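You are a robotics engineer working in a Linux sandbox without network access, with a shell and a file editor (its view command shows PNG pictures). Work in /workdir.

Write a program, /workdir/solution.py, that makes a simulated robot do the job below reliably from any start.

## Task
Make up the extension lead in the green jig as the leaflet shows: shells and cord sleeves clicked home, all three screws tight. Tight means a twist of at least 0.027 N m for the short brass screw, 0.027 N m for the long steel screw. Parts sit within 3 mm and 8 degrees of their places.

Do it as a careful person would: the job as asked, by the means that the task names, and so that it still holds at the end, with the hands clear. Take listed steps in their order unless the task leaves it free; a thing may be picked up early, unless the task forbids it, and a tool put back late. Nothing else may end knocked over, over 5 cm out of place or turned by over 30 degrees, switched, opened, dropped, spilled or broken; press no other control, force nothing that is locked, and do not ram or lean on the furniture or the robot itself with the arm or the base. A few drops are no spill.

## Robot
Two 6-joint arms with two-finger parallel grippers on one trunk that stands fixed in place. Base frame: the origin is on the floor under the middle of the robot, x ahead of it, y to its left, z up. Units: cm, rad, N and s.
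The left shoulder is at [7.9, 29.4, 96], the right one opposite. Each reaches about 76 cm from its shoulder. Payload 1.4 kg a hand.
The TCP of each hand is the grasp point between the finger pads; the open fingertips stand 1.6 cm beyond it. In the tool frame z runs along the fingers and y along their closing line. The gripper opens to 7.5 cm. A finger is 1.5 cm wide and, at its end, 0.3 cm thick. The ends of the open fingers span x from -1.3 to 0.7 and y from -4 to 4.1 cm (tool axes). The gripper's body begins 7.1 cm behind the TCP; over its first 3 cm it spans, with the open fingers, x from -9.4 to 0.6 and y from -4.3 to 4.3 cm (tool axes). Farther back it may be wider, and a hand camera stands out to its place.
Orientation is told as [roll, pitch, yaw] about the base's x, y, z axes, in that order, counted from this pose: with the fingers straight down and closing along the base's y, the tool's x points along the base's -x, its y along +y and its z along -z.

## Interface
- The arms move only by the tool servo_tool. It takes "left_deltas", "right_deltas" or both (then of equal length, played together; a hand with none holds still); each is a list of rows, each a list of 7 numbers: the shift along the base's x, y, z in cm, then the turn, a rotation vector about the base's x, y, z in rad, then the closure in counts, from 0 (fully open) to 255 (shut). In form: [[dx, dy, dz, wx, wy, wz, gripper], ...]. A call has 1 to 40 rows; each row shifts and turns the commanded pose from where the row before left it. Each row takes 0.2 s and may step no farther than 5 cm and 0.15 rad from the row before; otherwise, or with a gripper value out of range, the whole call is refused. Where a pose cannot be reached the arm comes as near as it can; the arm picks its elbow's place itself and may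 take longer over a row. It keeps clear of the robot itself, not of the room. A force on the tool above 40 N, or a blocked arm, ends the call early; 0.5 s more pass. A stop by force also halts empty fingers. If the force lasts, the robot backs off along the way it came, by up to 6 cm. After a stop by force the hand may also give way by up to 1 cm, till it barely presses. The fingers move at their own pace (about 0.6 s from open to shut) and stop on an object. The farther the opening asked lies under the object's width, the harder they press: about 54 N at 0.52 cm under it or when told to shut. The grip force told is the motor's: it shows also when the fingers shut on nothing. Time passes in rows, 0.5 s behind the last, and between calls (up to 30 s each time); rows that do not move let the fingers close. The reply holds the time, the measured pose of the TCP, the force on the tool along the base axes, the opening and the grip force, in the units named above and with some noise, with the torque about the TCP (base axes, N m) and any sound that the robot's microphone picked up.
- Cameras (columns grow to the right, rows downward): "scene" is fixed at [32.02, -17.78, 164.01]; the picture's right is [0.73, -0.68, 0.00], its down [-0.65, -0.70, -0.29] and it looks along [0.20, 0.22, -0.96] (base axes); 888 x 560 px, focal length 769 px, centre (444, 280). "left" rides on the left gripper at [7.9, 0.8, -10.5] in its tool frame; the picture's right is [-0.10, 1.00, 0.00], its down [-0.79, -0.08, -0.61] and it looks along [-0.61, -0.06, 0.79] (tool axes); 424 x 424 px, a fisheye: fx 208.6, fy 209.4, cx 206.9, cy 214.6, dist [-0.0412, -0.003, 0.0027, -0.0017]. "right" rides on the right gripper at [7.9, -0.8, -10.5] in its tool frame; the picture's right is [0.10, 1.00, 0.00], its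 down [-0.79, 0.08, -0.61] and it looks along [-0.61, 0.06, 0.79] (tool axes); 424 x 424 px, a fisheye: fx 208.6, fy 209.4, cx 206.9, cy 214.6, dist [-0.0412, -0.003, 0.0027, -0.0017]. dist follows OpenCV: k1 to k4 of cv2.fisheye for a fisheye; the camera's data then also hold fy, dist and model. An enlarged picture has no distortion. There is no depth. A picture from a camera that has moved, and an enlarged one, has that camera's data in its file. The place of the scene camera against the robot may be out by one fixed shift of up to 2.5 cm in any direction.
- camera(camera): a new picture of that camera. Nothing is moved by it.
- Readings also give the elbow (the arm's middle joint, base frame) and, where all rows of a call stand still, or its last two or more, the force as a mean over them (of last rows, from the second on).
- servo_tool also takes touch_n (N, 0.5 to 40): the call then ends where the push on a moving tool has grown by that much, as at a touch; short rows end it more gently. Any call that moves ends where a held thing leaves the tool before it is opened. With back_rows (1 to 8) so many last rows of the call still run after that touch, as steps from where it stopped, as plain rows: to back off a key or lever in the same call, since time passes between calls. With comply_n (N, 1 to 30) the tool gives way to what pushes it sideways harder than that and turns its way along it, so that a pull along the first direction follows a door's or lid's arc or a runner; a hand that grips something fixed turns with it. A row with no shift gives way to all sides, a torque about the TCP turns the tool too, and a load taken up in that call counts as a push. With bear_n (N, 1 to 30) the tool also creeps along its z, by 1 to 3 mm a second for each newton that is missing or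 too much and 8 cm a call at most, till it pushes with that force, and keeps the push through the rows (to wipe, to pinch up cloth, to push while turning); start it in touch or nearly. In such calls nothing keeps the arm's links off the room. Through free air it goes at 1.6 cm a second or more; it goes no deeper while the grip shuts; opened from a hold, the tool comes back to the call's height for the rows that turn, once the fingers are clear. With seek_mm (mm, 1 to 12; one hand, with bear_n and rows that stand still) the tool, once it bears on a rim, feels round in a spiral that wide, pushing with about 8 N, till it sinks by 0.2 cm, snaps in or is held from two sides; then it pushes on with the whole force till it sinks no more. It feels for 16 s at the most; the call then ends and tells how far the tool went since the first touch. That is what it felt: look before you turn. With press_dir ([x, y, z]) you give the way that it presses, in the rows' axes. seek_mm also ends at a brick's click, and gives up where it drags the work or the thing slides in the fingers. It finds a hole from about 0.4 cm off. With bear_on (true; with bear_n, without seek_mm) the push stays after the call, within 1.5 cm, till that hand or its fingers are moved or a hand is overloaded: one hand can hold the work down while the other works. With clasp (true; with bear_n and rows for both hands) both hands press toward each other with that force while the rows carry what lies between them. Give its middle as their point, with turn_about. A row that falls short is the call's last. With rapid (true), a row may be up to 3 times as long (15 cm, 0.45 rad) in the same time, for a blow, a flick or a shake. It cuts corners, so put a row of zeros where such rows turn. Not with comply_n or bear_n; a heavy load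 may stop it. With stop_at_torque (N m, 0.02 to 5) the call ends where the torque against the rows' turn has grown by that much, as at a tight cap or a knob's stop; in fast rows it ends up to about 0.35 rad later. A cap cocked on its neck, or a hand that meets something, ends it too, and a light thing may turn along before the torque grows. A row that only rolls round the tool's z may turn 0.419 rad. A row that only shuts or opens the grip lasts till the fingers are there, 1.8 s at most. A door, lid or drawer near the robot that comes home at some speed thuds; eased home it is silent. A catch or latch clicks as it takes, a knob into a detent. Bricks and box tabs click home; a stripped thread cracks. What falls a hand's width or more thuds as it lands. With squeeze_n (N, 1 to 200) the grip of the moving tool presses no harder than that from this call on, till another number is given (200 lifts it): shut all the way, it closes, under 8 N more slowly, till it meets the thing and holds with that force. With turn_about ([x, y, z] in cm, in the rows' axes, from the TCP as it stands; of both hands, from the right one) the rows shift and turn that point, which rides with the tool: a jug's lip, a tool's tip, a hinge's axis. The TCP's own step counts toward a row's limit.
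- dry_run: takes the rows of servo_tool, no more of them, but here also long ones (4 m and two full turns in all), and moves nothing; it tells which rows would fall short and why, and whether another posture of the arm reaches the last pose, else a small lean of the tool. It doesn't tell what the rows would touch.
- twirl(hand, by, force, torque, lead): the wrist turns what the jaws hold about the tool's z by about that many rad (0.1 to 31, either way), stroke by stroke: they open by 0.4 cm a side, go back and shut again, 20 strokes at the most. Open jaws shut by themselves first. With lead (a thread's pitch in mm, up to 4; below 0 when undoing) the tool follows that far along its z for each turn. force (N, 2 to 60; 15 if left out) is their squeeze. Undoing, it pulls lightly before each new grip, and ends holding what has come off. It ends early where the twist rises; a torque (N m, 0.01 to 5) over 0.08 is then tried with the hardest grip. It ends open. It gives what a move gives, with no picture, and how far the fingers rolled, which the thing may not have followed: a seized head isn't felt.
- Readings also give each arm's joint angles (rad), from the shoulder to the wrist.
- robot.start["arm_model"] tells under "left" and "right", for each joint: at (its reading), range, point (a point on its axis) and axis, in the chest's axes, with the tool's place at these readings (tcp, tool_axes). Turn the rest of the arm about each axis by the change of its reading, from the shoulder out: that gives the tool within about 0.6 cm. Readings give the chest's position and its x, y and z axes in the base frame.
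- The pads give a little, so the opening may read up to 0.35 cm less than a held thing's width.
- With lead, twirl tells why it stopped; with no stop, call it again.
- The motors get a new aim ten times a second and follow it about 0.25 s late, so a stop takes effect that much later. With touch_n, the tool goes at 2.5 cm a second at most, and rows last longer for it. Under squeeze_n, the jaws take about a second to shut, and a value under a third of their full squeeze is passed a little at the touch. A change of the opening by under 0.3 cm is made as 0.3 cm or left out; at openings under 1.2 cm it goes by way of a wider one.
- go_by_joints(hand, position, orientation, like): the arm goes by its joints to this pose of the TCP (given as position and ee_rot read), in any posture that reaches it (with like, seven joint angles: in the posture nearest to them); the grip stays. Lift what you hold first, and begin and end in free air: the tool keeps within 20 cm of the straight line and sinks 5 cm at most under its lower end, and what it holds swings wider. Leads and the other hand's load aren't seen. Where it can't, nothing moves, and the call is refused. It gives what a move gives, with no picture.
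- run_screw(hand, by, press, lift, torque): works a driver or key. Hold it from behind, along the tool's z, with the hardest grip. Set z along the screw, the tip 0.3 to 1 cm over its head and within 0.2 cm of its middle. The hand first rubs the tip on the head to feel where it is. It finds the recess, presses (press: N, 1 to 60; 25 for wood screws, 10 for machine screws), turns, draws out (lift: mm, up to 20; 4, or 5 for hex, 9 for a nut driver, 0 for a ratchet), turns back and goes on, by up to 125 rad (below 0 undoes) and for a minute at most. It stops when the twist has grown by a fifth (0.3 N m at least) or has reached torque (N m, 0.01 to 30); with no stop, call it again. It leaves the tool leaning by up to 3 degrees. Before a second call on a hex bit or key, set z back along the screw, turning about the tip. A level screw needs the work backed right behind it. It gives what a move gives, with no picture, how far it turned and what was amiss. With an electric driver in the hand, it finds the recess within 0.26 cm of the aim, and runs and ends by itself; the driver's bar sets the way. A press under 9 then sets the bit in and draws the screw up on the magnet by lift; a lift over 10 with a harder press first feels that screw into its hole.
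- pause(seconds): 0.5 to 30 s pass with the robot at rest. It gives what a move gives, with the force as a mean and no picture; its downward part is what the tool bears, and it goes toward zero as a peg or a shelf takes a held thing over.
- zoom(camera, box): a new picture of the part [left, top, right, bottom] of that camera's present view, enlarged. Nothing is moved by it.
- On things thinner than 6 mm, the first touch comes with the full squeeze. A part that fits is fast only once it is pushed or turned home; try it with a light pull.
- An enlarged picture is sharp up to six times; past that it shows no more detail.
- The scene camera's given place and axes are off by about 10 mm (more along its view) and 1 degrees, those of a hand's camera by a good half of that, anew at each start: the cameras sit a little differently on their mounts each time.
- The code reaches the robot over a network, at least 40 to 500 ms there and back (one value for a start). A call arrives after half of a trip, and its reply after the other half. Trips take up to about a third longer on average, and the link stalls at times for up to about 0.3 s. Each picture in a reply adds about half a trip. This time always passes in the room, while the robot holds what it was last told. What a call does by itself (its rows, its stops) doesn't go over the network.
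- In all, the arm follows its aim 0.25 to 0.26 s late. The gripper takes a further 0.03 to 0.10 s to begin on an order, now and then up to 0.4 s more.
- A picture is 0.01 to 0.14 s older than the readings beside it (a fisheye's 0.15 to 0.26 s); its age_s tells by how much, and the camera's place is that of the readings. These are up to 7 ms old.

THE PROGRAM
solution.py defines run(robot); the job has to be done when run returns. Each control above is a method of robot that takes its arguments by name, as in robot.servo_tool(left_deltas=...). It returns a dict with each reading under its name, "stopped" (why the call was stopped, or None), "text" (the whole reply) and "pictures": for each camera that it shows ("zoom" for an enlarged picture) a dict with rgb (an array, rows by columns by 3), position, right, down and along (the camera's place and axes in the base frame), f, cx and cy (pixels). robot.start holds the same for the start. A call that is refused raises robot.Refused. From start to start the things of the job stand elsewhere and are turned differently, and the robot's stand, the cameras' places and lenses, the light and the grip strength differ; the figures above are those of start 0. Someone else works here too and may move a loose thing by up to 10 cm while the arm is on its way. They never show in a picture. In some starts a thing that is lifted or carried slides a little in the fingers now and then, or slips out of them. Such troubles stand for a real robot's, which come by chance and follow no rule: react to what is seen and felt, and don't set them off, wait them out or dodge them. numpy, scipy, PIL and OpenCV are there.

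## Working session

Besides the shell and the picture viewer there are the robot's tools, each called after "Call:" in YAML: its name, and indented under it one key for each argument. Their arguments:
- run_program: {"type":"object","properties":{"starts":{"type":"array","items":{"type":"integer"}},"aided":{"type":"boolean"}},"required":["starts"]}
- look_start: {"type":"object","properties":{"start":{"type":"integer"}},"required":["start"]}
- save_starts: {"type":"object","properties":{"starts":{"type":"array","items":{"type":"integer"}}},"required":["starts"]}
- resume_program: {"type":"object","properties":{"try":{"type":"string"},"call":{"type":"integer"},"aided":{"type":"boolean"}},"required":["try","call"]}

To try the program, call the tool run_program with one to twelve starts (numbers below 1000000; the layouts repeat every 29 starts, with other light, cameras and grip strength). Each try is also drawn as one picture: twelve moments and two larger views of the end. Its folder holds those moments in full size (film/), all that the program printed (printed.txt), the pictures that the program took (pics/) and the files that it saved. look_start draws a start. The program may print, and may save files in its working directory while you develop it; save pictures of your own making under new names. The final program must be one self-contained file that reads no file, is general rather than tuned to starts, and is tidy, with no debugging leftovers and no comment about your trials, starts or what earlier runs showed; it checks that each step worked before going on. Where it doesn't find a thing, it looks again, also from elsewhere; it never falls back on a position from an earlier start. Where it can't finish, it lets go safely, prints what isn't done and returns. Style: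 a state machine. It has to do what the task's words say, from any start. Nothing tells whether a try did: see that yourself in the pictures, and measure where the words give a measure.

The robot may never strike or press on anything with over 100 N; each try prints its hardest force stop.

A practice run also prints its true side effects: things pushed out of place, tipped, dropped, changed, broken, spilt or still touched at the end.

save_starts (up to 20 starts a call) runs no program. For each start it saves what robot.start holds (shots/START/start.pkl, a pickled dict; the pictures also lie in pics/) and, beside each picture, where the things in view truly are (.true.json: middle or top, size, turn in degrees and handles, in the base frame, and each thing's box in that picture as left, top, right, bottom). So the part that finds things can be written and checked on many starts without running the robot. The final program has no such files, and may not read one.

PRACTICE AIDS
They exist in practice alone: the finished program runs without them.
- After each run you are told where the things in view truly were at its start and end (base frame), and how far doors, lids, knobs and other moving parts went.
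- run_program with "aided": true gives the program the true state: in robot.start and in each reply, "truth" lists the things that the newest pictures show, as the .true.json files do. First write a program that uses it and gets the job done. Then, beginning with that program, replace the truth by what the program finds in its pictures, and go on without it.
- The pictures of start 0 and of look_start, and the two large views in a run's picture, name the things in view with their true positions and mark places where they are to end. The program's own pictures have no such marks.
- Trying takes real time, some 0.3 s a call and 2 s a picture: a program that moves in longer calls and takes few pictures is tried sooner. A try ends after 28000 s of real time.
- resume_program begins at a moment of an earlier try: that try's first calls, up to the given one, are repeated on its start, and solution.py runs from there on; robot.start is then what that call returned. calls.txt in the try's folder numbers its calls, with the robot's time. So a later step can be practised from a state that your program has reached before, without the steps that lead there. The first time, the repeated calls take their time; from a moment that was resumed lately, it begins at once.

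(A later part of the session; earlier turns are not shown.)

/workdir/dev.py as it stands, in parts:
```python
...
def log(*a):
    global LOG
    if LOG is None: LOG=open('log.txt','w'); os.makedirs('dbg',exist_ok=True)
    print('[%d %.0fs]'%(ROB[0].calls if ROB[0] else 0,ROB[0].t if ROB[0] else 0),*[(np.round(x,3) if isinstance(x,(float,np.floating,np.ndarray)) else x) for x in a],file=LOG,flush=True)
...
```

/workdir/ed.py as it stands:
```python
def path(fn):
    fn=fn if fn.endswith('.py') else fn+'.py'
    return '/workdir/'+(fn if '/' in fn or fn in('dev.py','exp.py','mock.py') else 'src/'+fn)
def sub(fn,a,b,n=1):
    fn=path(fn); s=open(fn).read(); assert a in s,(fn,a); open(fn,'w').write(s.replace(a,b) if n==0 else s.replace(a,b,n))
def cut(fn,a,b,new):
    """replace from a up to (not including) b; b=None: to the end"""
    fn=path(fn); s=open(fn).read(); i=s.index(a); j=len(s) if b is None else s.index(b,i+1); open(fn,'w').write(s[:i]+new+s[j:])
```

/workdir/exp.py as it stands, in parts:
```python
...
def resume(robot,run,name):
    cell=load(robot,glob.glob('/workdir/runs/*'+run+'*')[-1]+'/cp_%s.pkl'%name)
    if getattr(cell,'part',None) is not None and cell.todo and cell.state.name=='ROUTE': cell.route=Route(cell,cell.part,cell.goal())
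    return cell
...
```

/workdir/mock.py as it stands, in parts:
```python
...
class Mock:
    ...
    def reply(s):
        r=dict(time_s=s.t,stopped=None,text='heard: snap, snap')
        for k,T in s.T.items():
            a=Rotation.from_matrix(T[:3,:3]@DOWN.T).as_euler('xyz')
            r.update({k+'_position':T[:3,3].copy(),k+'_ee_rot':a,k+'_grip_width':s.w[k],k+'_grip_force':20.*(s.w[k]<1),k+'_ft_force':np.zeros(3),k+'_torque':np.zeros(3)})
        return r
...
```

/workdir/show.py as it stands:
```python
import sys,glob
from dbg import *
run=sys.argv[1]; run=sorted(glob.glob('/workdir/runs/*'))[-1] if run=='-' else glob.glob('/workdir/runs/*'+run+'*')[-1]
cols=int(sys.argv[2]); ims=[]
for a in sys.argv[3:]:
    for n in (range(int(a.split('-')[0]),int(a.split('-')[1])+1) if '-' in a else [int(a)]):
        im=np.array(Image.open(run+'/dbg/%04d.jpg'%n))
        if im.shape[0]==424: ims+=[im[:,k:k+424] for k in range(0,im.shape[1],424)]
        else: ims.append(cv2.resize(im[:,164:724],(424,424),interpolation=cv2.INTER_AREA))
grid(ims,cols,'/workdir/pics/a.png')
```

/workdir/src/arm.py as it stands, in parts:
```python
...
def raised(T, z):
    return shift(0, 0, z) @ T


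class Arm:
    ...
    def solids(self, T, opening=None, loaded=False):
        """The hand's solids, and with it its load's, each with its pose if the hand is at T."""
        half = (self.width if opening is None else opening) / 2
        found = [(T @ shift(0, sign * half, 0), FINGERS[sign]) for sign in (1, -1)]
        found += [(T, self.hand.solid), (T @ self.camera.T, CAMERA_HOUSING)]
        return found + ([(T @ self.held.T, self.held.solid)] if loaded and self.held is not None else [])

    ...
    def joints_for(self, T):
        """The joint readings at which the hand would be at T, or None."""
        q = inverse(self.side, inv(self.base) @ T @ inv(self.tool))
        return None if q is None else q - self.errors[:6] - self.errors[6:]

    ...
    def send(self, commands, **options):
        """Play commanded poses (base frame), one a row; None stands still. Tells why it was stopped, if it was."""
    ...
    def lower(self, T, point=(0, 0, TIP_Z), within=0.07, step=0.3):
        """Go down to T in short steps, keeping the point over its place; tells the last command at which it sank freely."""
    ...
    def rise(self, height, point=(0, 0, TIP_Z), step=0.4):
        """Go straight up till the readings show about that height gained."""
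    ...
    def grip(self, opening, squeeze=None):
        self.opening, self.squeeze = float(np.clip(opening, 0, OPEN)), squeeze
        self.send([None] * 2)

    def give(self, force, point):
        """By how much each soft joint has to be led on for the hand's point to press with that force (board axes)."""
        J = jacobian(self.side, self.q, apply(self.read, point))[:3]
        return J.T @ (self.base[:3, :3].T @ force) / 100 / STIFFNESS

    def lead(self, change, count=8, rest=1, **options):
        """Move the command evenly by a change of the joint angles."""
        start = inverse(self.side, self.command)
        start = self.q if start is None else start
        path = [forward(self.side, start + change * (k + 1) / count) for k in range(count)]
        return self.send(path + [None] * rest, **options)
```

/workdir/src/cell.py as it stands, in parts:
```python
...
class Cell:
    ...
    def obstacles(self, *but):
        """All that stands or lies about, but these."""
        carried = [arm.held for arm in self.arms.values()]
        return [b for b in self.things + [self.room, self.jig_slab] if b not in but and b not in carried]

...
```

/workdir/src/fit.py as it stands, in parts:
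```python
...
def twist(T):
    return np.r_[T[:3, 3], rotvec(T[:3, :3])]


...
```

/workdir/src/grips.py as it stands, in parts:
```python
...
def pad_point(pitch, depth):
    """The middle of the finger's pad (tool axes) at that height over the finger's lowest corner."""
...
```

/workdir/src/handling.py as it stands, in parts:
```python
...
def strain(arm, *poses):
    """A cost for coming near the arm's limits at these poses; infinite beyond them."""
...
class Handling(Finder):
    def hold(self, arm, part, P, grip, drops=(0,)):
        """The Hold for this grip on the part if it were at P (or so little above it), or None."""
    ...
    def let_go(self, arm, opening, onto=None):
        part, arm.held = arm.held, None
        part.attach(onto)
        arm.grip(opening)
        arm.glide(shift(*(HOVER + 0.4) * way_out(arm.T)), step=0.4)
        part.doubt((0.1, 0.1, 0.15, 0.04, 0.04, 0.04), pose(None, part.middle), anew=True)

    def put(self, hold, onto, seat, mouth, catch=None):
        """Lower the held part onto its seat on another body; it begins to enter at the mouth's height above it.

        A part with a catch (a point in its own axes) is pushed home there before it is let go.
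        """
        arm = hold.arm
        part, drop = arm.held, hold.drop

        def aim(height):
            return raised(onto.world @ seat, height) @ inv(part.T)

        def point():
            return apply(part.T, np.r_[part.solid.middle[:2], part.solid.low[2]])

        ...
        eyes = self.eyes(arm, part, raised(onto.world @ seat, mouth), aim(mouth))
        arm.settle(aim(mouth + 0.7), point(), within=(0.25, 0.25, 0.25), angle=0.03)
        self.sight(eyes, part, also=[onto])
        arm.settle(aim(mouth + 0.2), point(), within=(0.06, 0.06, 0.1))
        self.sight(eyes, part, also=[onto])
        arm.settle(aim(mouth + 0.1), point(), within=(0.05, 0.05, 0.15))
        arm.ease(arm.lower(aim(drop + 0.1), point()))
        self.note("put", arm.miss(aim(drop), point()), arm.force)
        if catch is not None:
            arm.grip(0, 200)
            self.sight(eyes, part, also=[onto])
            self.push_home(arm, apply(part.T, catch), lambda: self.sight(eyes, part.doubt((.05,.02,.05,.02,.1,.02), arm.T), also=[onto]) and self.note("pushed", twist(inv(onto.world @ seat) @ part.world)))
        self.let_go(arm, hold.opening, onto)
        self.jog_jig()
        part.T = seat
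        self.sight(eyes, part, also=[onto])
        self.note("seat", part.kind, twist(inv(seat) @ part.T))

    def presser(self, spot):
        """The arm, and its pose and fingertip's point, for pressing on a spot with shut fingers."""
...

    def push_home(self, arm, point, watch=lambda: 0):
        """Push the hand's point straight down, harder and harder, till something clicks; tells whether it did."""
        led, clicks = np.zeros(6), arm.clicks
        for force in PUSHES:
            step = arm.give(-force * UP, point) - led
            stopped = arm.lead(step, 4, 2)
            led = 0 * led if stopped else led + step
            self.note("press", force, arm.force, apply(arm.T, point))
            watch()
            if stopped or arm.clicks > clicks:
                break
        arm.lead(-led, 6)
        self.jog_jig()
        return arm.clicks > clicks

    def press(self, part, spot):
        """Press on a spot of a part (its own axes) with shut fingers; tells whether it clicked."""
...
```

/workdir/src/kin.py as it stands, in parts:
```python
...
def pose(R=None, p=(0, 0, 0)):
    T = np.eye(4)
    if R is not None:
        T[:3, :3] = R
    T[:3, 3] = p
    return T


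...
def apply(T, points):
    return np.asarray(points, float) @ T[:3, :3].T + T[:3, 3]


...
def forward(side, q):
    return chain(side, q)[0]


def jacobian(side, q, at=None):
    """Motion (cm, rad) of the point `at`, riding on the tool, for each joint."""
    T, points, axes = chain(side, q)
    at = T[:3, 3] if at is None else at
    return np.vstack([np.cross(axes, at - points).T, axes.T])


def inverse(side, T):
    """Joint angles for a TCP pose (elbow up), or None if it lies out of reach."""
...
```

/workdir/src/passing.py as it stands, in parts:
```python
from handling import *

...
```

```bash
cd /workdir; ls runs/050_start0/dbg; grep -E "look #(6|7|8|9|15|16|17|18) " runs/050_start0/log.txt | cut -c1-250;  python3 show.py 050_start0 4 6 7 8 9 15 16 17 18; awk '$1>=755' runs/050_start0/trace.txt | cut -c1-200
```

```text
0001.jpg
0001.pkl
0002.jpg
0002.pkl
0003.jpg
0003.pkl
0004.jpg
0004.pkl
0005.jpg
0005.pkl
0006.jpg
0006.pkl
0007.jpg
0007.pkl
0008.jpg
0008.pkl
0009.jpg
0009.pkl
0010.jpg
0010.pkl
0011.jpg
0011.pkl
0012.jpg
0012.pkl
0013.jpg
0013.pkl
0014.jpg
0014.pkl
0015.jpg
0015.pkl
0016.jpg
0016.pkl
0017.jpg
0017.pkl
0018.jpg
0018.pkl
[670 1323s] look #6 r 0.55/0.59 u2=26 jig:0.65/2241(100) cream_lower:0.56/3527(90) black_sleeve:0.47/1549(46) f:0.74/119(15) f:0.79/382(41) | b:-0.06,0.04,0.21,3.0,2.7,2.6 c:-0.00,-0.00,0.00,-0.0,-0.0,-0.1 h:-0.00,-0.01,-0.00,0.0,-0.0,0.0
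[674 1330s] look #7 r 0.55 u2=13 jig:0.65/863(46) cream_lower:0.55/1682(44) black_sleeve:0.51/490(22) | b:0.00,-0.00,0.00,0.0,-0.0,-0.1 c:-0.00,-0.00,0.00,-0.0,-0.0,-0.0
[683 1340s] look #8 r 0.56 u2=4 jig:0.67/780(46) cream_lower:0.57/1665(46) black_sleeve:0.51/345(18) | b:-0.00,-0.00,0.00,-0.0,-0.1,-0.0 c:-0.00,-0.00,0.00,-0.0,-0.0,-0.0
[697 1362s] look #9 r 0.56 u2=22 jig:0.59/863(39) cream_lower:0.55/1721(43) black_sleeve:0.49/484(21) | b:0.05,0.00,-0.22,-3.5,-4.3,1.3 c:-0.00,0.00,-0.00,0.0,0.0,0.0
[742 1446s] look #15 r 0.50/0.52 u2=23 jig:0.54/2659(79) white_lower:0.48/2208(58) white_sleeve:0.58/1300(66) f:0.66/326(28) f:0.55/120(10) | w:-0.05,-0.03,0.28,-2.8,3.1,-0.6 w:-0.00,-0.00,0.00,0.0,0.0,0.0 h:-0.00,-0.02,-0.00,0.0,-0.0,0.0
[746 1464s] look #16 r 0.56 u2=23 jig:0.54/933(35) white_lower:0.54/1923(44) white_sleeve:0.65/663(41) | w:0.01,-0.00,0.00,-0.0,0.0,-0.0 w:-0.00,-0.00,0.00,0.0,0.0,0.0
[753 1474s] look #17 r 0.48 u2=34 jig:0.41/904(18) white_lower:0.41/1855(24) white_sleeve:0.56/476(27) | w:0.01,-0.00,0.00,0.0,0.0,0.1 w:-0.00,-0.00,0.00,0.0,0.0,-0.0
[772 1506s] look #18 r 0.56 u2=29 jig:0.47/946(26) white_lower:0.55/1957(45) white_sleeve:0.74/810(55) | w:-0.02,-0.01,-0.13,1.8,-2.4,-1.4 w:-0.00,-0.00,0.00,0.0,-0.0,-0.0
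755 r n3  cmd   0.09  -0.02  -0.21 | got   0.08  -0.00  -0.31 | lag  -0.14   0.15   0.35 | F  -1.2   0.5   2.2 | qlag  -0.06  -0.70   0.82  -0.77   0.50  -0.14 | at   3.15   3.18   2.85 w0.00  
756 r n3  cmd   0.03  -0.01  -0.22 | got  -0.16  -0.07  -0.06 | lag   0.05   0.21   0.19 | F   0.5  -4.8   0.7 | qlag  -0.27  -0.45   0.69  -0.78   0.51  -0.14 | at   2.99   3.10   2.78 w0.00  
757 r n2  cmd   0.13   0.05  -0.03 | got   0.23   0.14   0.01 | lag  -0.05   0.12   0.15 | F  -0.1  -0.3   0.9 | qlag  -0.15  -0.51   0.88  -0.86   0.53  -0.09 | at   3.22   3.23   2.79 w0.00  
758 r n3  cmd  -0.02  -0.04  -0.21 | got  -0.01   0.03  -0.02 | lag  -0.06   0.05  -0.05 | F  -0.1   1.6   1.4 | qlag  -0.13  -0.37   1.03  -0.99   0.55  -0.14 | at   3.21   3.25   2.77 w0.00  
759 r n3  cmd  -0.02  -0.05  -0.27 | got  -0.04   0.02  -0.02 | lag  -0.03  -0.02  -0.30 | F   0.1   1.0   2.2 | qlag  -0.15   0.08   0.71  -0.83   0.61  -0.09 | at   3.18   3.26   2.74 w0.00  
760 r n3  cmd   0.01  -0.06  -0.30 | got  -0.01  -0.03   0.01 | lag  -0.01  -0.04  -0.61 | F  -1.1   0.4   1.6 | qlag  -0.18   0.48   0.63  -0.97   0.66  -0.08 | at   3.17   3.23   2.75 w0.00  
761 r n3  cmd   0.01  -0.04  -0.30 | got   0.03   0.02  -0.03 | lag  -0.03  -0.10  -0.88 | F   0.2   0.1   3.6 | qlag  -0.15   0.77   0.66  -1.14   0.70  -0.10 | at   3.20   3.24   2.72 w0.00  
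762 r n6  cmd   1.04  -1.60  -2.82 | got  -0.04  -0.17  -0.28 | lag   1.05  -1.53  -3.42 | F   0.8  -1.8   9.3 | qlag  -0.04   2.25   2.63  -1.00  -1.87  -0.33 | at   3.17   3.07   2.43 w0.00  
763 r n6  cmd   0.72  -1.08  -1.78 | got  -0.00  -0.01  -0.09 | lag   1.77  -2.59  -5.11 | F   0.0   1.1  12.7 | qlag  -0.03   4.14   2.38   0.21  -3.30  -0.32 | at   3.18   3.05   2.34 w0.00  
764 r n6  cmd   0.75  -1.22  -1.71 | got  -0.08  -0.08  -0.08 | lag   2.59  -3.73  -6.74 | F   0.1   1.4  16.9 | qlag   0.00   5.51   3.13   0.72  -5.04  -0.16 | at   3.12   2.96   2.26 w0.00  
765 r n6  cmd   0.59  -0.89  -1.23 | got  -0.02  -0.09  -0.06 | lag   3.20  -4.53  -7.91 | F   0.6  -1.2  18.7 | qlag  -0.01   5.97   4.90  -0.02  -6.21  -0.22 | at   3.10   2.87   2.19 w0.00  
766 r n6  cmd   0.55  -0.84  -1.19 | got   0.00  -0.05  -0.09 | lag   3.75  -5.32  -9.01 | F   0.8  -1.9  21.8 | qlag   0.00   7.13   5.15   0.28  -7.31  -0.20 | at   3.11   2.82   2.10 w0.00  
767 r n6  cmd   0.49  -0.79  -0.96 | got   0.07  -0.09  -0.15 | lag   4.16  -6.01  -9.81 | F   1.1  -2.9  24.0 | qlag   0.05   7.88   5.67   0.34  -8.15  -0.25 | at   3.18   2.72   1.94 w0.00  
768 r n6  cmd   0.46  -0.73  -0.92 | got   0.00  -0.09  -0.24 | lag   4.62  -6.65 -10.49 | F   1.1  -2.1  26.4 | qlag   0.02   8.59   6.01   0.53  -8.94  -0.23 | at   3.19   2.63   1.70 w0.00  
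769 r n7  cmd  -4.60   7.14  10.61 | got  -0.15   0.58   0.84 | lag   0.16  -0.08  -0.71 | F   1.7  -3.4   3.0 | qlag   0.10   0.03   1.35  -1.27  -0.72  -0.40 | at   3.05   3.21   2.54 w0.00  
770 r n8  cmd   0.00   0.00   2.50 | got   0.16  -0.36   1.02 | lag   0.01   0.28   0.77 | F  -0.3   1.0  -0.7 | qlag   0.11  -1.28   0.72  -0.46  -0.59  -0.28 | at   3.20   2.88   3.55 w0.00  
771 r n5  cmd  -0.10   0.20   1.48 | got  -0.17   0.40   2.12 | lag   0.08   0.08   0.13 | F   0.5  -2.0   0.3 | qlag   0.06  -0.64   0.85  -0.56  -0.49  -0.22 | at   3.02   3.34   5.65 w0.00  
```

View /workdir/pics/a.png

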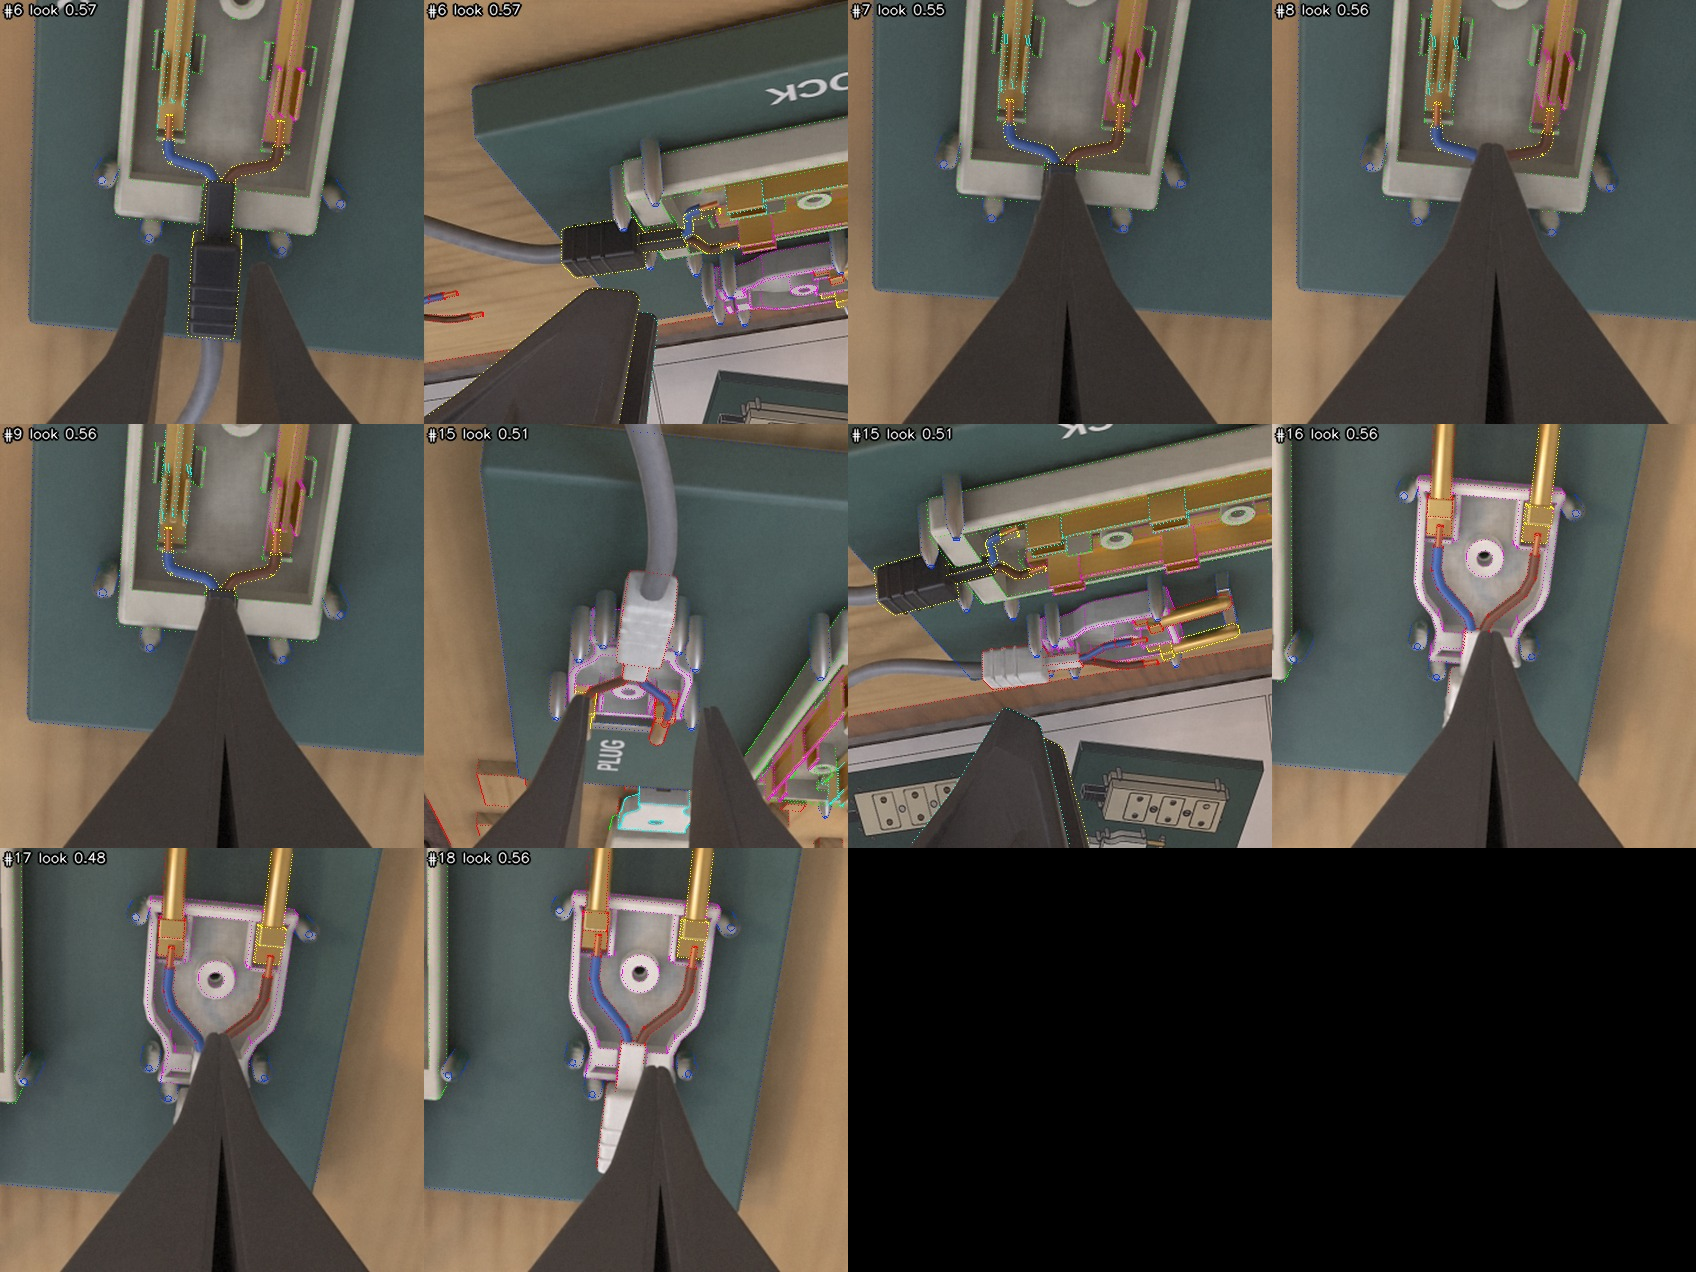

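```bash
cd /workdir; cat > /tmp/e1.py <<'E'
import sys; sys.path.insert(0,'/workdir')
from ed import *
sub('handling','''    def put(self, hold, onto, seat, mouth, catch=None):
        """Lower the held part onto its seat on another body; it begins to enter at the mouth's height above it.

        A part with a catch (a point in its own axes) is pushed home there before it is let go.
        """
''','''    def put(self, hold, onto, seat, mouth):
        """Lower the held part onto its seat on another body; it begins to enter at the mouth's height above it."""
''')
cut('handling','        if catch is not None:','        self.let_go(arm, hold.opening, onto)','')
sub('handling',', watch=lambda: 0','')
sub('handling','            watch()\n','')
E
python3 /tmp/e1.py; cat > solution.py <<'E'
import sys; sys.path.insert(0,'/workdir')
from exp import *
import handling
def run(robot):
    cell=resume(robot,'050_start0','772')
    old=handling.PUSHES
    handling.PUSHES=(6,14,20,25,27,29,31,33,35,37)
    cell.press(cell.jig,(-4.5,4,JIG_TOP)) if 0 else None
    for spot in [(-5,3.5,JIG_TOP)]:
        arm,T,point=cell.presser(apply(cell.jig.world,spot)); arm.grip(0,15); cell.go(arm,raised(T,1.6)); arm.lower(raised(T,-0.1),point,0.2)
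        cell.push_home(arm,point); log(arm.reply['text'][:300]); arm.rise(1.5)
        arm.lower(raised(T,-0.1),point,0.2)
        led=arm.give(-20*UP,point); arm.lead(led,8,2); log('lead',arm.force)
        c0=arm.command
        for k in range(3):
            r=arm.send([None]*12,bear_n=30,press_dir=[0,0,-1]); log('bear',r,arm.force,apply(arm.T,point),arm.reply['text'][-400:])
        arm.command=arm.read
        arm.rise(3); log(arm.force,apply(arm.T,point))
E
```

```text
(no output)
```

Call:
resume_program:
  try: "050_start0"
  call: 772

```text
start 0: the program ran to its end; ended at 1573 s after 41 calls; force stops 0; side effects: none; picture: runs/051_start0/film.png
truly, at the start (base frame, cm): brass prong middle [51.5, 6.3, 73.3], turned 98.0 degrees; brass contact rail middle [49.3, 27.2, 72.2], turned 156.0 degrees; brass prong middle [46.6, 7.3, 73.3], turned 139.0 degrees; brass contact rail middle [48.4, 12.8, 73.5], turned 2.0 degrees; white lower shell middle [60.8, 4.5, 74.0], turned -90.0 degrees; cream lower shell middle [61.0, 13.5, 74.0], turned -90.0 degrees; white upper shell middle [54.6, 4.5, 74.0], turned -90.0 degrees; cream upper shell middle [54.3, 13.5, 73.6], turned -90.0 degrees; white cord sleeve middle [57.0, -21.1, 74.0], turned -90.0 degrees; black cord sleeve middle [51.2, -21.6, 74.0], turned -90.0 degrees; long steel screw middle [55.1, 21.5, 73.2], turned 63.0 degrees; long steel screw middle [42.3, 21.3, 72.2], turned 157.0 degrees; yellow flat screwdriver middle [60.1, 21.8, 79.7], turned -90.0 degrees; green jig middle [53.8, -7.0, 74.4], turned -90.0 degrees; lead work board middle [53.8, -10.0, 74.6], turned -90.0 degrees; short grey cord middle [53.8, -34.6, 73.3]
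truly, at the end (base frame, cm): brass prong middle [55.9, -7.1, 75.1], turned -91.0 degrees; brass contact rail middle [52.0, -6.6, 75.3], turned -91.0 degrees; brass prong middle [57.8, -7.1, 75.1], turned -90.0 degrees; brass contact rail middle [50.0, -6.6, 75.3], turned -91.0 degrees; white lower shell middle [56.8, -9.3, 74.9], turned -90.0 degrees; cream lower shell middle [51.0, -7.1, 75.0], turned -91.0 degrees; white upper shell middle [54.5, 4.4, 74.0], turned -91.0 degrees; cream upper shell middle [54.3, 13.4, 73.6], turned -91.0 degrees; white cord sleeve middle [56.8, -10.6, 75.3], turned -92.0 degrees; black cord sleeve middle [51.0, -11.9, 75.4], turned -86.0 degrees; short brass screw middle [53.1, 20.6, 73.2], turned -69.0 degrees; long steel screw middle [55.2, 21.3, 73.2], turned -9.0 degrees; long steel screw middle [42.3, 21.3, 72.2], turned 157.0 degrees; green jig middle [53.6, -7.1, 74.4], turned -90.0 degrees; lead work board middle [53.5, -10.1, 74.6], turned -91.0 degrees; extension lead leaflet middle [77.5, -10.8, 84.4], turned -90.0 degrees
```

```bash
cd /workdir; cat runs/051_start0/log.txt | cut -c1-330; tail -32 runs/051_start0/trace.txt | cut -c1-260
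```

```text
[784 1523s] press 6 [ 0.891 -0.362  9.641] [-5.133  3.42   1.37 ]
[785 1525s] press 14 [ 0.85  -2.172 16.259] [-5.039  3.189  1.147]
[786 1527s] STOPPED stopped in row 6 (right hand): the arm was blocked (hand on something outside); the commanded pose is now the measured one
[786 1527s] press 20 [ 1.085 -1.712 21.953] [-5.495  3.294  1.674]
[787 1529s] time_s: 1529.4
left_position: [34.72, 30.16, 95.62]
left_ee_rot: [-0.004, -0.248, 0.005]
left_ft_force: [0.4, -0.8, 0.9]
left_mean force: [0.21, -0.17, 0.03]
left_torque: [0.03, 0.01, 0.0]
left_grip_width: 7.47
left_grip_force: 0.2
left_joint angles: [-0.007, 0.0, 0.0, 1.906, 0.988, 1.567, -0.002]
l
[805 1555s] STOPPED stopped in row 10 (right hand): the arm was blocked (hand on something outside); the commanded pose is now the measured one
[805 1555s] lead [ 1.347 -1.657 23.287]
[806 1558s] bear None [ 4.704 -5.883 10.704] [-6.277  4.279  1.24 ] rce: [-5.58, -4.83, 10.81]
right_torque: [-0.14, 0.12, 0.02]
right_grip_width: 0.0
right_grip_force: 1.9
right_joint angles: [0.33, 1.527, 0.0, 0.368, 1.061, 1.08, 1.831]
right_elbow: [32.79, -20.79, 97.19]
right joints allow a turn about the tool's z of: [0.175, 0.0]
chest position: [-0.03, -0.03, 96.01]
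chest axes: [[1.0, 0.0, 0.0004], [0.0, 1.0, 0.0001], [-0.0004, -0.0001, 1.0]]
stops so far: 2
[807 1560s] bear None [ 7.418 -7.092 20.347] [-6.373  4.328  1.13 ] es: [0.328, 1.595, 0.0, 0.241, 1.122, 1.065, 1.831]
right_elbow: [32.9, -20.9, 95.4]
right hand out of reach, approached as far as the arm can: row 4 (row 4: the arm is stretched; short by 0.0 cm and 0.0 rad)
right joints allow a turn about the tool's z of: [0.0, 0.0]
chest position: [-0.05, -0.03, 96.01]
chest axes: [[1.0, 0.0, 0.0006], [0.0, 1.0, 0.0001], [-0.0006, -0.0001, 1.0]]
stops so far: 2
[808 1561s] bear None [ 7.786 -7.66  24.257] [-6.395  4.319  1.09 ] : [0.328, 1.602, 0.0, 0.229, 1.127, 1.063, 1.833]
right_elbow: [32.91, -20.91, 95.2]
right hand out of reach, approached as far as the arm can: row 3 (row 3: the arm is stretched; short by 0.0 cm and 0.0 rad)
right joints allow a turn about the tool's z of: [0.0, 0.0]
chest position: [-0.07, -0.01, 95.99]
chest axes: [[1.0, 0.0, 0.0007], [0.0, 1.0, 0.0001], [-0.0007, -0.0001, 1.0]]
stops so far: 2
[813 1573s] [-0.51  -1.     0.172] [-5.789  3.412  4.503]
782 r n3  cmd   0.11  -0.07  -0.30 | got   0.03   0.01   0.00 | lag   0.14  -0.41  -0.86 | F   0.1   0.6   2.5 | qlag  -0.09   0.63   0.62  -0.18   0.37   0.00 | at  -5.58   3.55   1.75 w0.00  
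783 r n3  cmd   0.09  -0.08  -0.30 | got   0.01  -0.01  -0.00 | lag   0.22  -0.49  -1.16 | F  -0.6   1.7   2.9 | qlag  -0.08  -0.65   3.91  -2.44   0.21  -0.26 | at  -5.58   3.55   1.75 w0.00  
784 r n6  cmd   1.51  -1.77  -3.55 | got   0.02  -0.12  -0.22 | lag   1.70  -2.13  -4.49 | F   0.9  -0.4   9.6 | qlag  -0.08   2.50   3.22   0.36  -2.74  -0.27 | at  -5.55   3.42   1.52 w0.00  
785 r n6  cmd   2.18  -2.73  -4.33 | got   0.09  -0.23  -0.23 | lag   3.79  -4.62  -8.59 | F   0.8  -2.2  16.3 | qlag  -0.00   5.53   4.87   2.01  -6.79  -0.25 | at  -5.46   3.19   1.30 w0.00  
786 r n6  cmd  -4.26   4.72   9.12 | got  -0.47   0.10   0.53 | lag   0.00   0.00   0.00 | F   1.1  -1.7  22.0 | qlag   0.00   0.00   0.00   0.00   0.00   0.00 | at  -5.91   3.29   1.85 w0.00  stopped in row 6 (right hand): the arm was blocked (hand on somethi
787 r n7  cmd   0.00   0.00   0.00 | got   0.06  -0.03  -0.07 | lag  -0.06   0.03   0.07 | F   0.6  -1.0   1.3 | qlag  -0.03  -0.03   0.04  -0.14   0.26  -0.04 | at  -5.85   3.26   1.77 w0.00  
788 r n6  cmd  -0.00  -0.00   1.80 | got   0.30  -0.40   0.83 | lag  -0.36   0.43   1.05 | F   0.9  -0.5  -0.2 | qlag  -0.15  -1.24   0.98  -1.36   1.28  -0.07 | at  -5.58   2.90   2.59 w0.00  
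789 r n4  cmd  -0.16   0.22   0.98 | got  -0.28   0.43   1.74 | lag  -0.24   0.21   0.29 | F  -0.5  -1.6   0.6 | qlag  -0.20  -0.32   0.72  -1.16   1.36  -0.17 | at  -5.89   3.37   4.32 w0.00  
790 r n3  cmd   0.28   0.02  -0.04 | got   0.40  -0.35  -1.00 | lag  -0.37   0.59   1.25 | F   0.2  -0.3  -1.3 | qlag  -0.28  -1.21   0.64  -1.41   1.55  -0.02 | at  -5.48   2.99   3.32 w0.00  
791 r n3  cmd   0.03   0.26  -0.03 | got   0.10   0.23  -0.03 | lag  -0.43   0.61   1.24 | F  -0.2   1.3  -1.1 | qlag  -0.32  -0.42  -0.80  -0.65   1.89  -0.03 | at  -5.38   3.20   3.29 w0.00  
792 r n3  cmd  -0.03   0.14  -0.29 | got  -0.09   0.27   0.28 | lag  -0.37   0.49   0.67 | F   0.9  -0.3   0.2 | qlag  -0.38  -0.42   0.55  -1.76   2.11  -0.02 | at  -5.48   3.47   3.56 w0.00  
793 r n3  cmd   0.03  -0.03  -0.30 | got   0.13   0.04  -0.40 | lag  -0.48   0.42   0.77 | F   2.2  -5.0  -1.2 | qlag  -0.31  -0.45   0.45  -1.60   2.30  -0.07 | at  -5.34   3.50   3.16 w0.00  
794 r n3  cmd  -0.06  -0.05  -0.30 | got  -0.19   0.03  -0.13 | lag  -0.35   0.35   0.60 | F   0.2  -2.8   0.3 | qlag  -0.44  -0.63   1.22  -1.96   2.43  -0.08 | at  -5.53   3.53   3.03 w0.00  
795 r n3  cmd   0.06  -0.06  -0.30 | got   0.08  -0.04  -0.34 | lag  -0.37   0.33   0.64 | F  -0.0   0.3   0.5 | qlag  -0.38  -0.80   1.43  -2.02   2.32  -0.19 | at  -5.45   3.48   2.70 w0.00  
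796 r n3  cmd   0.00  -0.03  -0.30 | got   0.03  -0.03  -0.39 | lag  -0.40   0.33   0.72 | F  -1.8   1.3  -0.1 | qlag  -0.35  -0.44   0.48  -1.29   2.30  -0.16 | at  -5.41   3.44   2.31 w0.00  
797 r n3  cmd  -0.03  -0.00  -0.30 | got  -0.05   0.01  -0.15 | lag  -0.38   0.31   0.57 | F  -0.3  -0.9  -0.2 | qlag  -0.35  -0.49   0.89  -1.62   2.25  -0.28 | at  -5.46   3.45   2.16 w0.00  
798 r n3  cmd   0.00  -0.01  -0.30 | got  -0.07  -0.01  -0.31 | lag  -0.31   0.30   0.58 | F  -1.0   5.9   1.4 | qlag  -0.44   0.06  -0.28  -0.73   2.34   0.04 | at  -5.52   3.43   1.85 w0.00  
799 r n3  cmd   0.04   0.00  -0.30 | got   0.13   0.08  -0.04 | lag  -0.39   0.22   0.32 | F  -1.5   3.2   0.9 | qlag  -0.30  -0.13   0.68  -1.59   2.21   0.10 | at  -5.40   3.52   1.81 w0.00  
800 r n3  cmd  -0.04  -0.06  -0.30 | got  -0.11  -0.04  -0.07 | lag  -0.32   0.20   0.09 | F  -0.1  -1.4   1.4 | qlag  -0.36   0.37   0.15  -1.33   2.22   0.24 | at  -5.50   3.47   1.74 w0.00  
801 r n3  cmd   0.03  -0.03  -0.30 | got   0.03   0.02  -0.02 | lag  -0.32   0.16  -0.19 | F   0.9  -1.5   2.2 | qlag  -0.32   0.31   0.87  -1.95   2.16  -0.11 | at  -5.48   3.49   1.72 w0.00  
802 r n3  cmd   0.02  -0.05  -0.30 | got  -0.07  -0.01  -0.01 | lag  -0.22   0.12  -0.49 | F   0.8  -1.6   2.4 | qlag  -0.30  -0.45   2.98  -3.43   1.78  -0.19 | at  -5.55   3.49   1.71 w0.00  
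803 r n3  cmd   0.07  -0.04  -0.30 | got   0.05   0.01  -0.03 | lag  -0.20   0.08  -0.76 | F   1.1   0.9   4.7 | qlag  -0.16   0.09   2.27  -3.05   1.28  -0.28 | at  -5.49   3.49   1.69 w0.00  
804 r n3  cmd   0.03  -0.04  -0.31 | got  -0.19  -0.05   0.04 | lag   0.03   0.09  -1.11 | F  -0.3   4.7   4.2 | qlag  -0.26   0.76   1.41  -2.46   0.84  -0.29 | at  -5.68   3.43   1.73 w0.00  
805 r n10 cmd  -0.34  -0.48   1.15 | got  -0.31  -0.39   0.04 | lag   0.00   0.00   0.00 | F   1.3  -1.7  23.3 | qlag   0.00   0.00   0.00   0.00   0.00   0.00 | at  -5.97   3.05   1.80 w0.00  stopped in row 10 (right hand): the arm was blocked (hand on someth
806 r n12 cmd   0.00   0.00   0.00 | got  -0.74   1.22  -0.37 | lag   0.74  -1.22   0.37 | F   4.7  -5.9  10.7 | qlag   0.71  -6.46  10.01  -1.09  -4.01  -0.70 | at  -6.67   4.27   1.45 w0.00 {'bear_n': 30, 'press_dir': [0, 0, -1]} 
807 r n12 cmd   0.00   0.00   0.00 | got  -0.10   0.03  -0.11 | lag   0.84  -1.26   0.48 | F   7.4  -7.1  20.3 | qlag   0.83  -9.74  16.07  -3.99  -4.87  -0.76 | at  -6.77   4.32   1.34 w0.00 {'bear_n': 30, 'press_dir': [0, 0, -1]} 
808 r n12 cmd   0.00   0.00   0.00 | got  -0.02  -0.01  -0.04 | lag   0.86  -1.24   0.52 | F   7.8  -7.7  24.3 | qlag   0.83 -10.36  17.22  -4.54  -4.99  -0.67 | at  -6.79   4.31   1.30 w0.00 {'bear_n': 30, 'press_dir': [0, 0, -1]} 
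809 r n10 cmd  -0.00   0.00   3.30 | got   0.03   0.11   0.18 | lag  -0.04  -0.11   3.12 | F   4.0  -1.6  14.6 | qlag   0.00   0.00   0.00   0.00   0.00   0.00 | at  -6.75   4.39   1.48 w0.00  
810 r n9  cmd  -0.02  -0.05   3.12 | got   0.04   0.09   0.17 | lag  -0.10  -0.24   6.07 | F   0.9   2.0   6.3 | qlag   0.00   0.00   0.00   0.00   0.00   0.00 | at  -6.72   4.46   1.64 w0.00  
811 r n9  cmd  -0.04  -0.09   2.97 | got   0.43  -0.43   0.18 | lag  -0.57   0.11   8.86 | F  -1.5   5.2   1.4 | qlag   0.00   0.00   0.00   0.00   0.00   0.00 | at  -6.32   4.02   1.80 w0.00  
812 r n9  cmd  -0.28   0.17   2.80 | got   0.60  -1.28   0.89 | lag  -1.45   1.56  10.77 | F   0.2   0.0  -0.3 | qlag   0.00   0.00   0.00   0.00   0.00   0.00 | at  -5.76   2.82   2.69 w0.00  
813 r n7  cmd  -0.61   0.90   1.91 | got  -0.43   0.53   1.98 | lag  -1.63   1.92  10.69 | F  -0.5  -1.0   0.2 | qlag   0.00   0.00   0.00   0.00   0.00   0.00 | at  -6.21   3.41   4.66 w0.00  
```

```bash
cd /workdir; cat > solution.py <<'E'
import sys; sys.path.insert(0,'/workdir')
from exp import *
import handling
def run(robot):
    cell=resume(robot,'050_start0','772')
    arm=cell.arms['right']; arm.grip(0,15)
    spot=apply(cell.jig.world,(-3,-5.3,JIG_TOP))
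    opts=[]
    for yaw,pitch in product(np.radians(np.arange(0,360,15)),np.radians([0,-12,12,-24,24])):
        R,point=rz(yaw)@DOWN@ry(pitch),pad_point(pitch,0.03); T=pose(R,spot-R@point)
        if strain(arm,T,raised(T,2))<1 and gap(arm.solids(raised(T,.25),0.),cell.obstacles(),.2)>.1:
            q=arm.joints_for(T); J=jacobian('right',q,apply(forward('right',q),point))[:3]; g=np.degrees(J[2]/100/STIFFNESS)
            opts.append((np.abs(g[3:]).max(),g,T,point))
    opts.sort(key=lambda o:o[0])
    for _,g,T,point in (opts[0],opts[len(opts)*2//3]):
        log('deg/N',g)
        cell.go(arm,raised(T,1.6)); arm.lower(raised(T,-0.1),point,0.2)
        led=0
        for f in (10,16,19,21,23,25,27,29,31,33,35):
            step=arm.give(-f*UP,point)-led; led=led+step
            qc=inverse('right',arm.command)+step; C=forward('right',qc); lag=twist(inv(arm.read)@C)
            st=arm.lead(step,4,6); log(f,arm.force,'qlag',np.degrees(qc-arm.q),np.linalg.norm(lag[:3]),np.degrees(np.linalg.norm(lag[3:])),st)
            if st: break
        arm.rise(1.5); arm.lower(raised(T,-0.1),point,0.2)
        base=arm.give(-12*UP,point); arm.lead(base,5,1)
        for f,hold in ((28,1),(34,1),(34,2),(34,3),(42,1),(48,1)):
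            start=inverse('right',arm.command); step=arm.give(-f*UP,point)-base
            ts=[.25,.5,.75,1]+[1]*hold+[.66,.33,0,0]
            st=arm.send([forward('right',start+t*step) for t in ts]); log('pulse',f,hold,arm.force,apply(arm.T,point),st)
            if st: arm.lower(raised(T,-0.1),point,0.2); arm.lead(base,5,1)
        arm.lead(-base,5,1); arm.rise(2)
E
```

```text
(no output)
```

Call:
resume_program:
  try: "050_start0"
  call: 772

```text
start 0: the program crashed; ended at 1507 s after 1 calls; force stops 0; side effects: none; picture: runs/052_start0/film.png
truly, at the start (base frame, cm): brass prong middle [51.5, 6.3, 73.3], turned 98.0 degrees; brass contact rail middle [49.3, 27.2, 72.2], turned 156.0 degrees; brass prong middle [46.6, 7.3, 73.3], turned 139.0 degrees; brass contact rail middle [48.4, 12.8, 73.5], turned 2.0 degrees; white lower shell middle [60.8, 4.5, 74.0], turned -90.0 degrees; cream lower shell middle [61.0, 13.5, 74.0], turned -90.0 degrees; white upper shell middle [54.6, 4.5, 74.0], turned -90.0 degrees; cream upper shell middle [54.3, 13.5, 73.6], turned -90.0 degrees; white cord sleeve middle [57.0, -21.1, 74.0], turned -90.0 degrees; black cord sleeve middle [51.2, -21.6, 74.0], turned -90.0 degrees; long steel screw middle [55.1, 21.5, 73.2], turned 63.0 degrees; long steel screw middle [42.3, 21.3, 72.2], turned 157.0 degrees; yellow flat screwdriver middle [60.1, 21.8, 79.7], turned -90.0 degrees; green jig middle [53.8, -7.0, 74.4], turned -90.0 degrees; lead work board middle [53.8, -10.0, 74.6], turned -90.0 degrees; short grey cord middle [53.8, -34.6, 73.3]
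truly, at the end (base frame, cm): brass prong middle [55.9, -7.1, 75.1], turned -91.0 degrees; brass contact rail middle [51.9, -6.6, 75.3], turned -91.0 degrees; brass prong middle [57.7, -7.1, 75.1], turned -90.0 degrees; brass contact rail middle [50.0, -6.6, 75.3], turned -90.0 degrees; white lower shell middle [56.8, -9.3, 74.9], turned -90.0 degrees; cream lower shell middle [51.0, -7.1, 75.0], turned -90.0 degrees; white upper shell middle [54.5, 4.4, 74.0], turned -91.0 degrees; cream upper shell middle [54.3, 13.4, 73.6], turned -91.0 degrees; white cord sleeve middle [56.8, -10.6, 75.3], turned -92.0 degrees; black cord sleeve middle [51.0, -11.9, 75.4], turned -86.0 degrees; short brass screw middle [53.1, 20.6, 73.2], turned -69.0 degrees; long steel screw middle [55.2, 21.3, 73.2], turned -9.0 degrees; long steel screw middle [42.3, 21.3, 72.2], turned 157.0 degrees; green jig middle [53.6, -7.1, 74.4], turned -90.0 degrees; lead work board middle [53.5, -10.1, 74.6], turned -91.0 degrees; short grey cord middle [53.3, -24.9, 73.6]
Traceback (most recent call last):
  File "solution.py", line 15, in run
    for _,g,T,point in (opts[0],opts[len(opts)*2//3]):
                        ~~~~^^^
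IndexError: list index out of range
```

```bash
cd /workdir; cat runs/052_start0/log.txt | grep -v STOPPED | sed -E 's/ +/ /g' | cut -c1-190
```

```text
cat: runs/052_start0/log.txt: No such file or directory
```

```bash
cd /workdir; sed -i 's/raised(T,.25),0.)/raised(T,.45),0.)/' solution.py
```

```text
(no output)
```

Call:
resume_program:
  try: "050_start0"
  call: 772

```text
start 0: the program crashed; ended at 1661 s after 107 calls; force stops 0; side effects: el jig is still touched; picture: runs/053_start0/film.png
truly, at the start (base frame, cm): brass prong middle [51.5, 6.3, 73.3], turned 98.0 degrees; brass contact rail middle [49.3, 27.2, 72.2], turned 156.0 degrees; brass prong middle [46.6, 7.3, 73.3], turned 139.0 degrees; brass contact rail middle [48.4, 12.8, 73.5], turned 2.0 degrees; white lower shell middle [60.8, 4.5, 74.0], turned -90.0 degrees; cream lower shell middle [61.0, 13.5, 74.0], turned -90.0 degrees; white upper shell middle [54.6, 4.5, 74.0], turned -90.0 degrees; cream upper shell middle [54.3, 13.5, 73.6], turned -90.0 degrees; white cord sleeve middle [57.0, -21.1, 74.0], turned -90.0 degrees; black cord sleeve middle [51.2, -21.6, 74.0], turned -90.0 degrees; long steel screw middle [55.1, 21.5, 73.2], turned 63.0 degrees; long steel screw middle [42.3, 21.3, 72.2], turned 157.0 degrees; yellow flat screwdriver middle [60.1, 21.8, 79.7], turned -90.0 degrees; green jig middle [53.8, -7.0, 74.4], turned -90.0 degrees; lead work board middle [53.8, -10.0, 74.6], turned -90.0 degrees; short grey cord middle [53.8, -34.6, 73.3]
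truly, at the end (base frame, cm): brass prong middle [56.0, -7.1, 75.1], turned -92.0 degrees; brass contact rail middle [52.0, -6.6, 75.3], turned -92.0 degrees; brass prong middle [57.8, -7.1, 75.1], turned -90.0 degrees; brass contact rail middle [50.1, -6.6, 75.3], turned -91.0 degrees; white lower shell middle [56.8, -9.3, 74.9], turned -91.0 degrees; cream lower shell middle [51.1, -7.0, 75.0], turned -91.0 degrees; white upper shell middle [54.6, 4.4, 74.0], turned -91.0 degrees; cream upper shell middle [54.3, 13.4, 73.6], turned -91.0 degrees; white cord sleeve middle [56.8, -10.7, 75.3], turned -93.0 degrees; black cord sleeve middle [51.0, -11.9, 75.4], turned -87.0 degrees; long steel screw middle [55.3, 21.4, 73.2], turned -9.0 degrees; long steel screw middle [42.3, 21.3, 72.2], turned 157.0 degrees; green jig middle [53.7, -7.0, 74.4], turned -91.0 degrees; lead work board middle [53.6, -10.1, 74.6], turned -91.0 degrees; short grey cord middle [53.3, -24.9, 73.6]; yellow flat screwdriver middle [60.6, 21.7, 79.7], turned -90.0 degrees
Traceback (most recent call last):
  File "solution.py", line 29, in run
    st=arm.send([forward('right',start+t*step) for t in ts]); log('pulse',f,hold,arm.force,apply(arm.T,point),st)
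  File "/workdir/dev.py", line 85, in send
    res=_send(self,commands,**o)
  File "/workdir/src/arm.py", line 178, in send
    self.reply = self.robot.servo_tool(**{self.side + "_deltas": rows}, **options)
                 ~~~~~~~~~~~~~~~~~~~~~^^^^^^^^^^^^^^^^^^^^^^^^^^^^^^^^^^^^^^^^^^^^
  File "/workdir/dev.py", line 21, in f
    r=getattr(s.r,k)(**a); s.calls+=1; s.see(r)
Refused: row 6 steps farther than a row can; nothing moved
```

```bash
cd /workdir; cat runs/053_start0/log.txt | grep -v STOPPED | sed -E 's/ +/ /g' | cut -c1-170
```

```text
[773 1507s] deg/N [ 0. -0.341 -0.171 0.027 0.022 0.003]
[785 1526s] 10 [-0.234 -0.027 15.223] qlag [-0.241 4.372 2.578 -1.327 0.572 0.065] 5.457 6.211 None
[786 1529s] 16 [ 0.811 -1.17 20.324] qlag [-0.145 6.15 3.878 -1.681 -0.161 -0.026] 7.698 8.589 None
[787 1531s] 19 [ 0.608 -1.617 23.153] qlag [-0.091 7.075 4.449 -1.85 -0.54 -0.114] 8.774 9.804 None
[788 1534s] 21 [ 1.359 -2.454 24.818] qlag [-0.064 7.787 4.57 -1.807 -0.796 -0.181] 9.513 10.622 None
[789 1537s] 23 [ 0.549 -1.091 26.656] qlag [-0.107 8.265 4.962 -2.195 -0.861 -0.171] 10.214 11.493 None
[790 1540s] 25 [ 0.248 -0.807 28.671] qlag [-0.126 8.981 4.992 -2.248 -0.894 -0.171] 10.709 11.671 None
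[791 1542s] 27 [ 0.687 -1.935 28.837] qlag [-0.045 9.234 5.117 -2.094 -1.05 -0.228] 11.445 12.741 None
[792 1544s] 29 [-0.401 0.582 0.912] qlag [ 0.199 10.737 6.356 -3.454 -1.514 -0.398] 11.636 12.802 stopped in row 4 (right hand): the arm was blocked (hand on something ou
[811 1570s] pulse 28 1 [-1.3 1.175 1.52 ] [-3.069 -5.777 1.54 ] stopped in row 7 (right hand): the arm was blocked (hand on something outside); the commanded pose is now 
[824 1588s] pulse 34 1 [0.804 1.073 0.832] [-2.76 -6.467 1.528] stopped in row 5 (right hand): the arm was blocked (hand on something outside); the commanded pose is now 
[839 1609s] pulse 34 2 [-0.482 1.616 -0.464] [-3.059 -6.177 1.479] stopped in row 5 (right hand): the arm was blocked (hand on something outside); the commanded pose is n
[852 1626s] pulse 34 3 [-0.384 1.415 -0.469] [-3.003 -6.12 1.471] stopped in row 5 (right hand): the arm was blocked (hand on something outside); the commanded pose is no
[866 1645s] pulse 42 1 [ 1.79 -0.923 0.29 ] [-3.041 -6.253 1.435] stopped in row 5 (right hand): the arm was blocked (hand on something outside); the commanded pose is no
```

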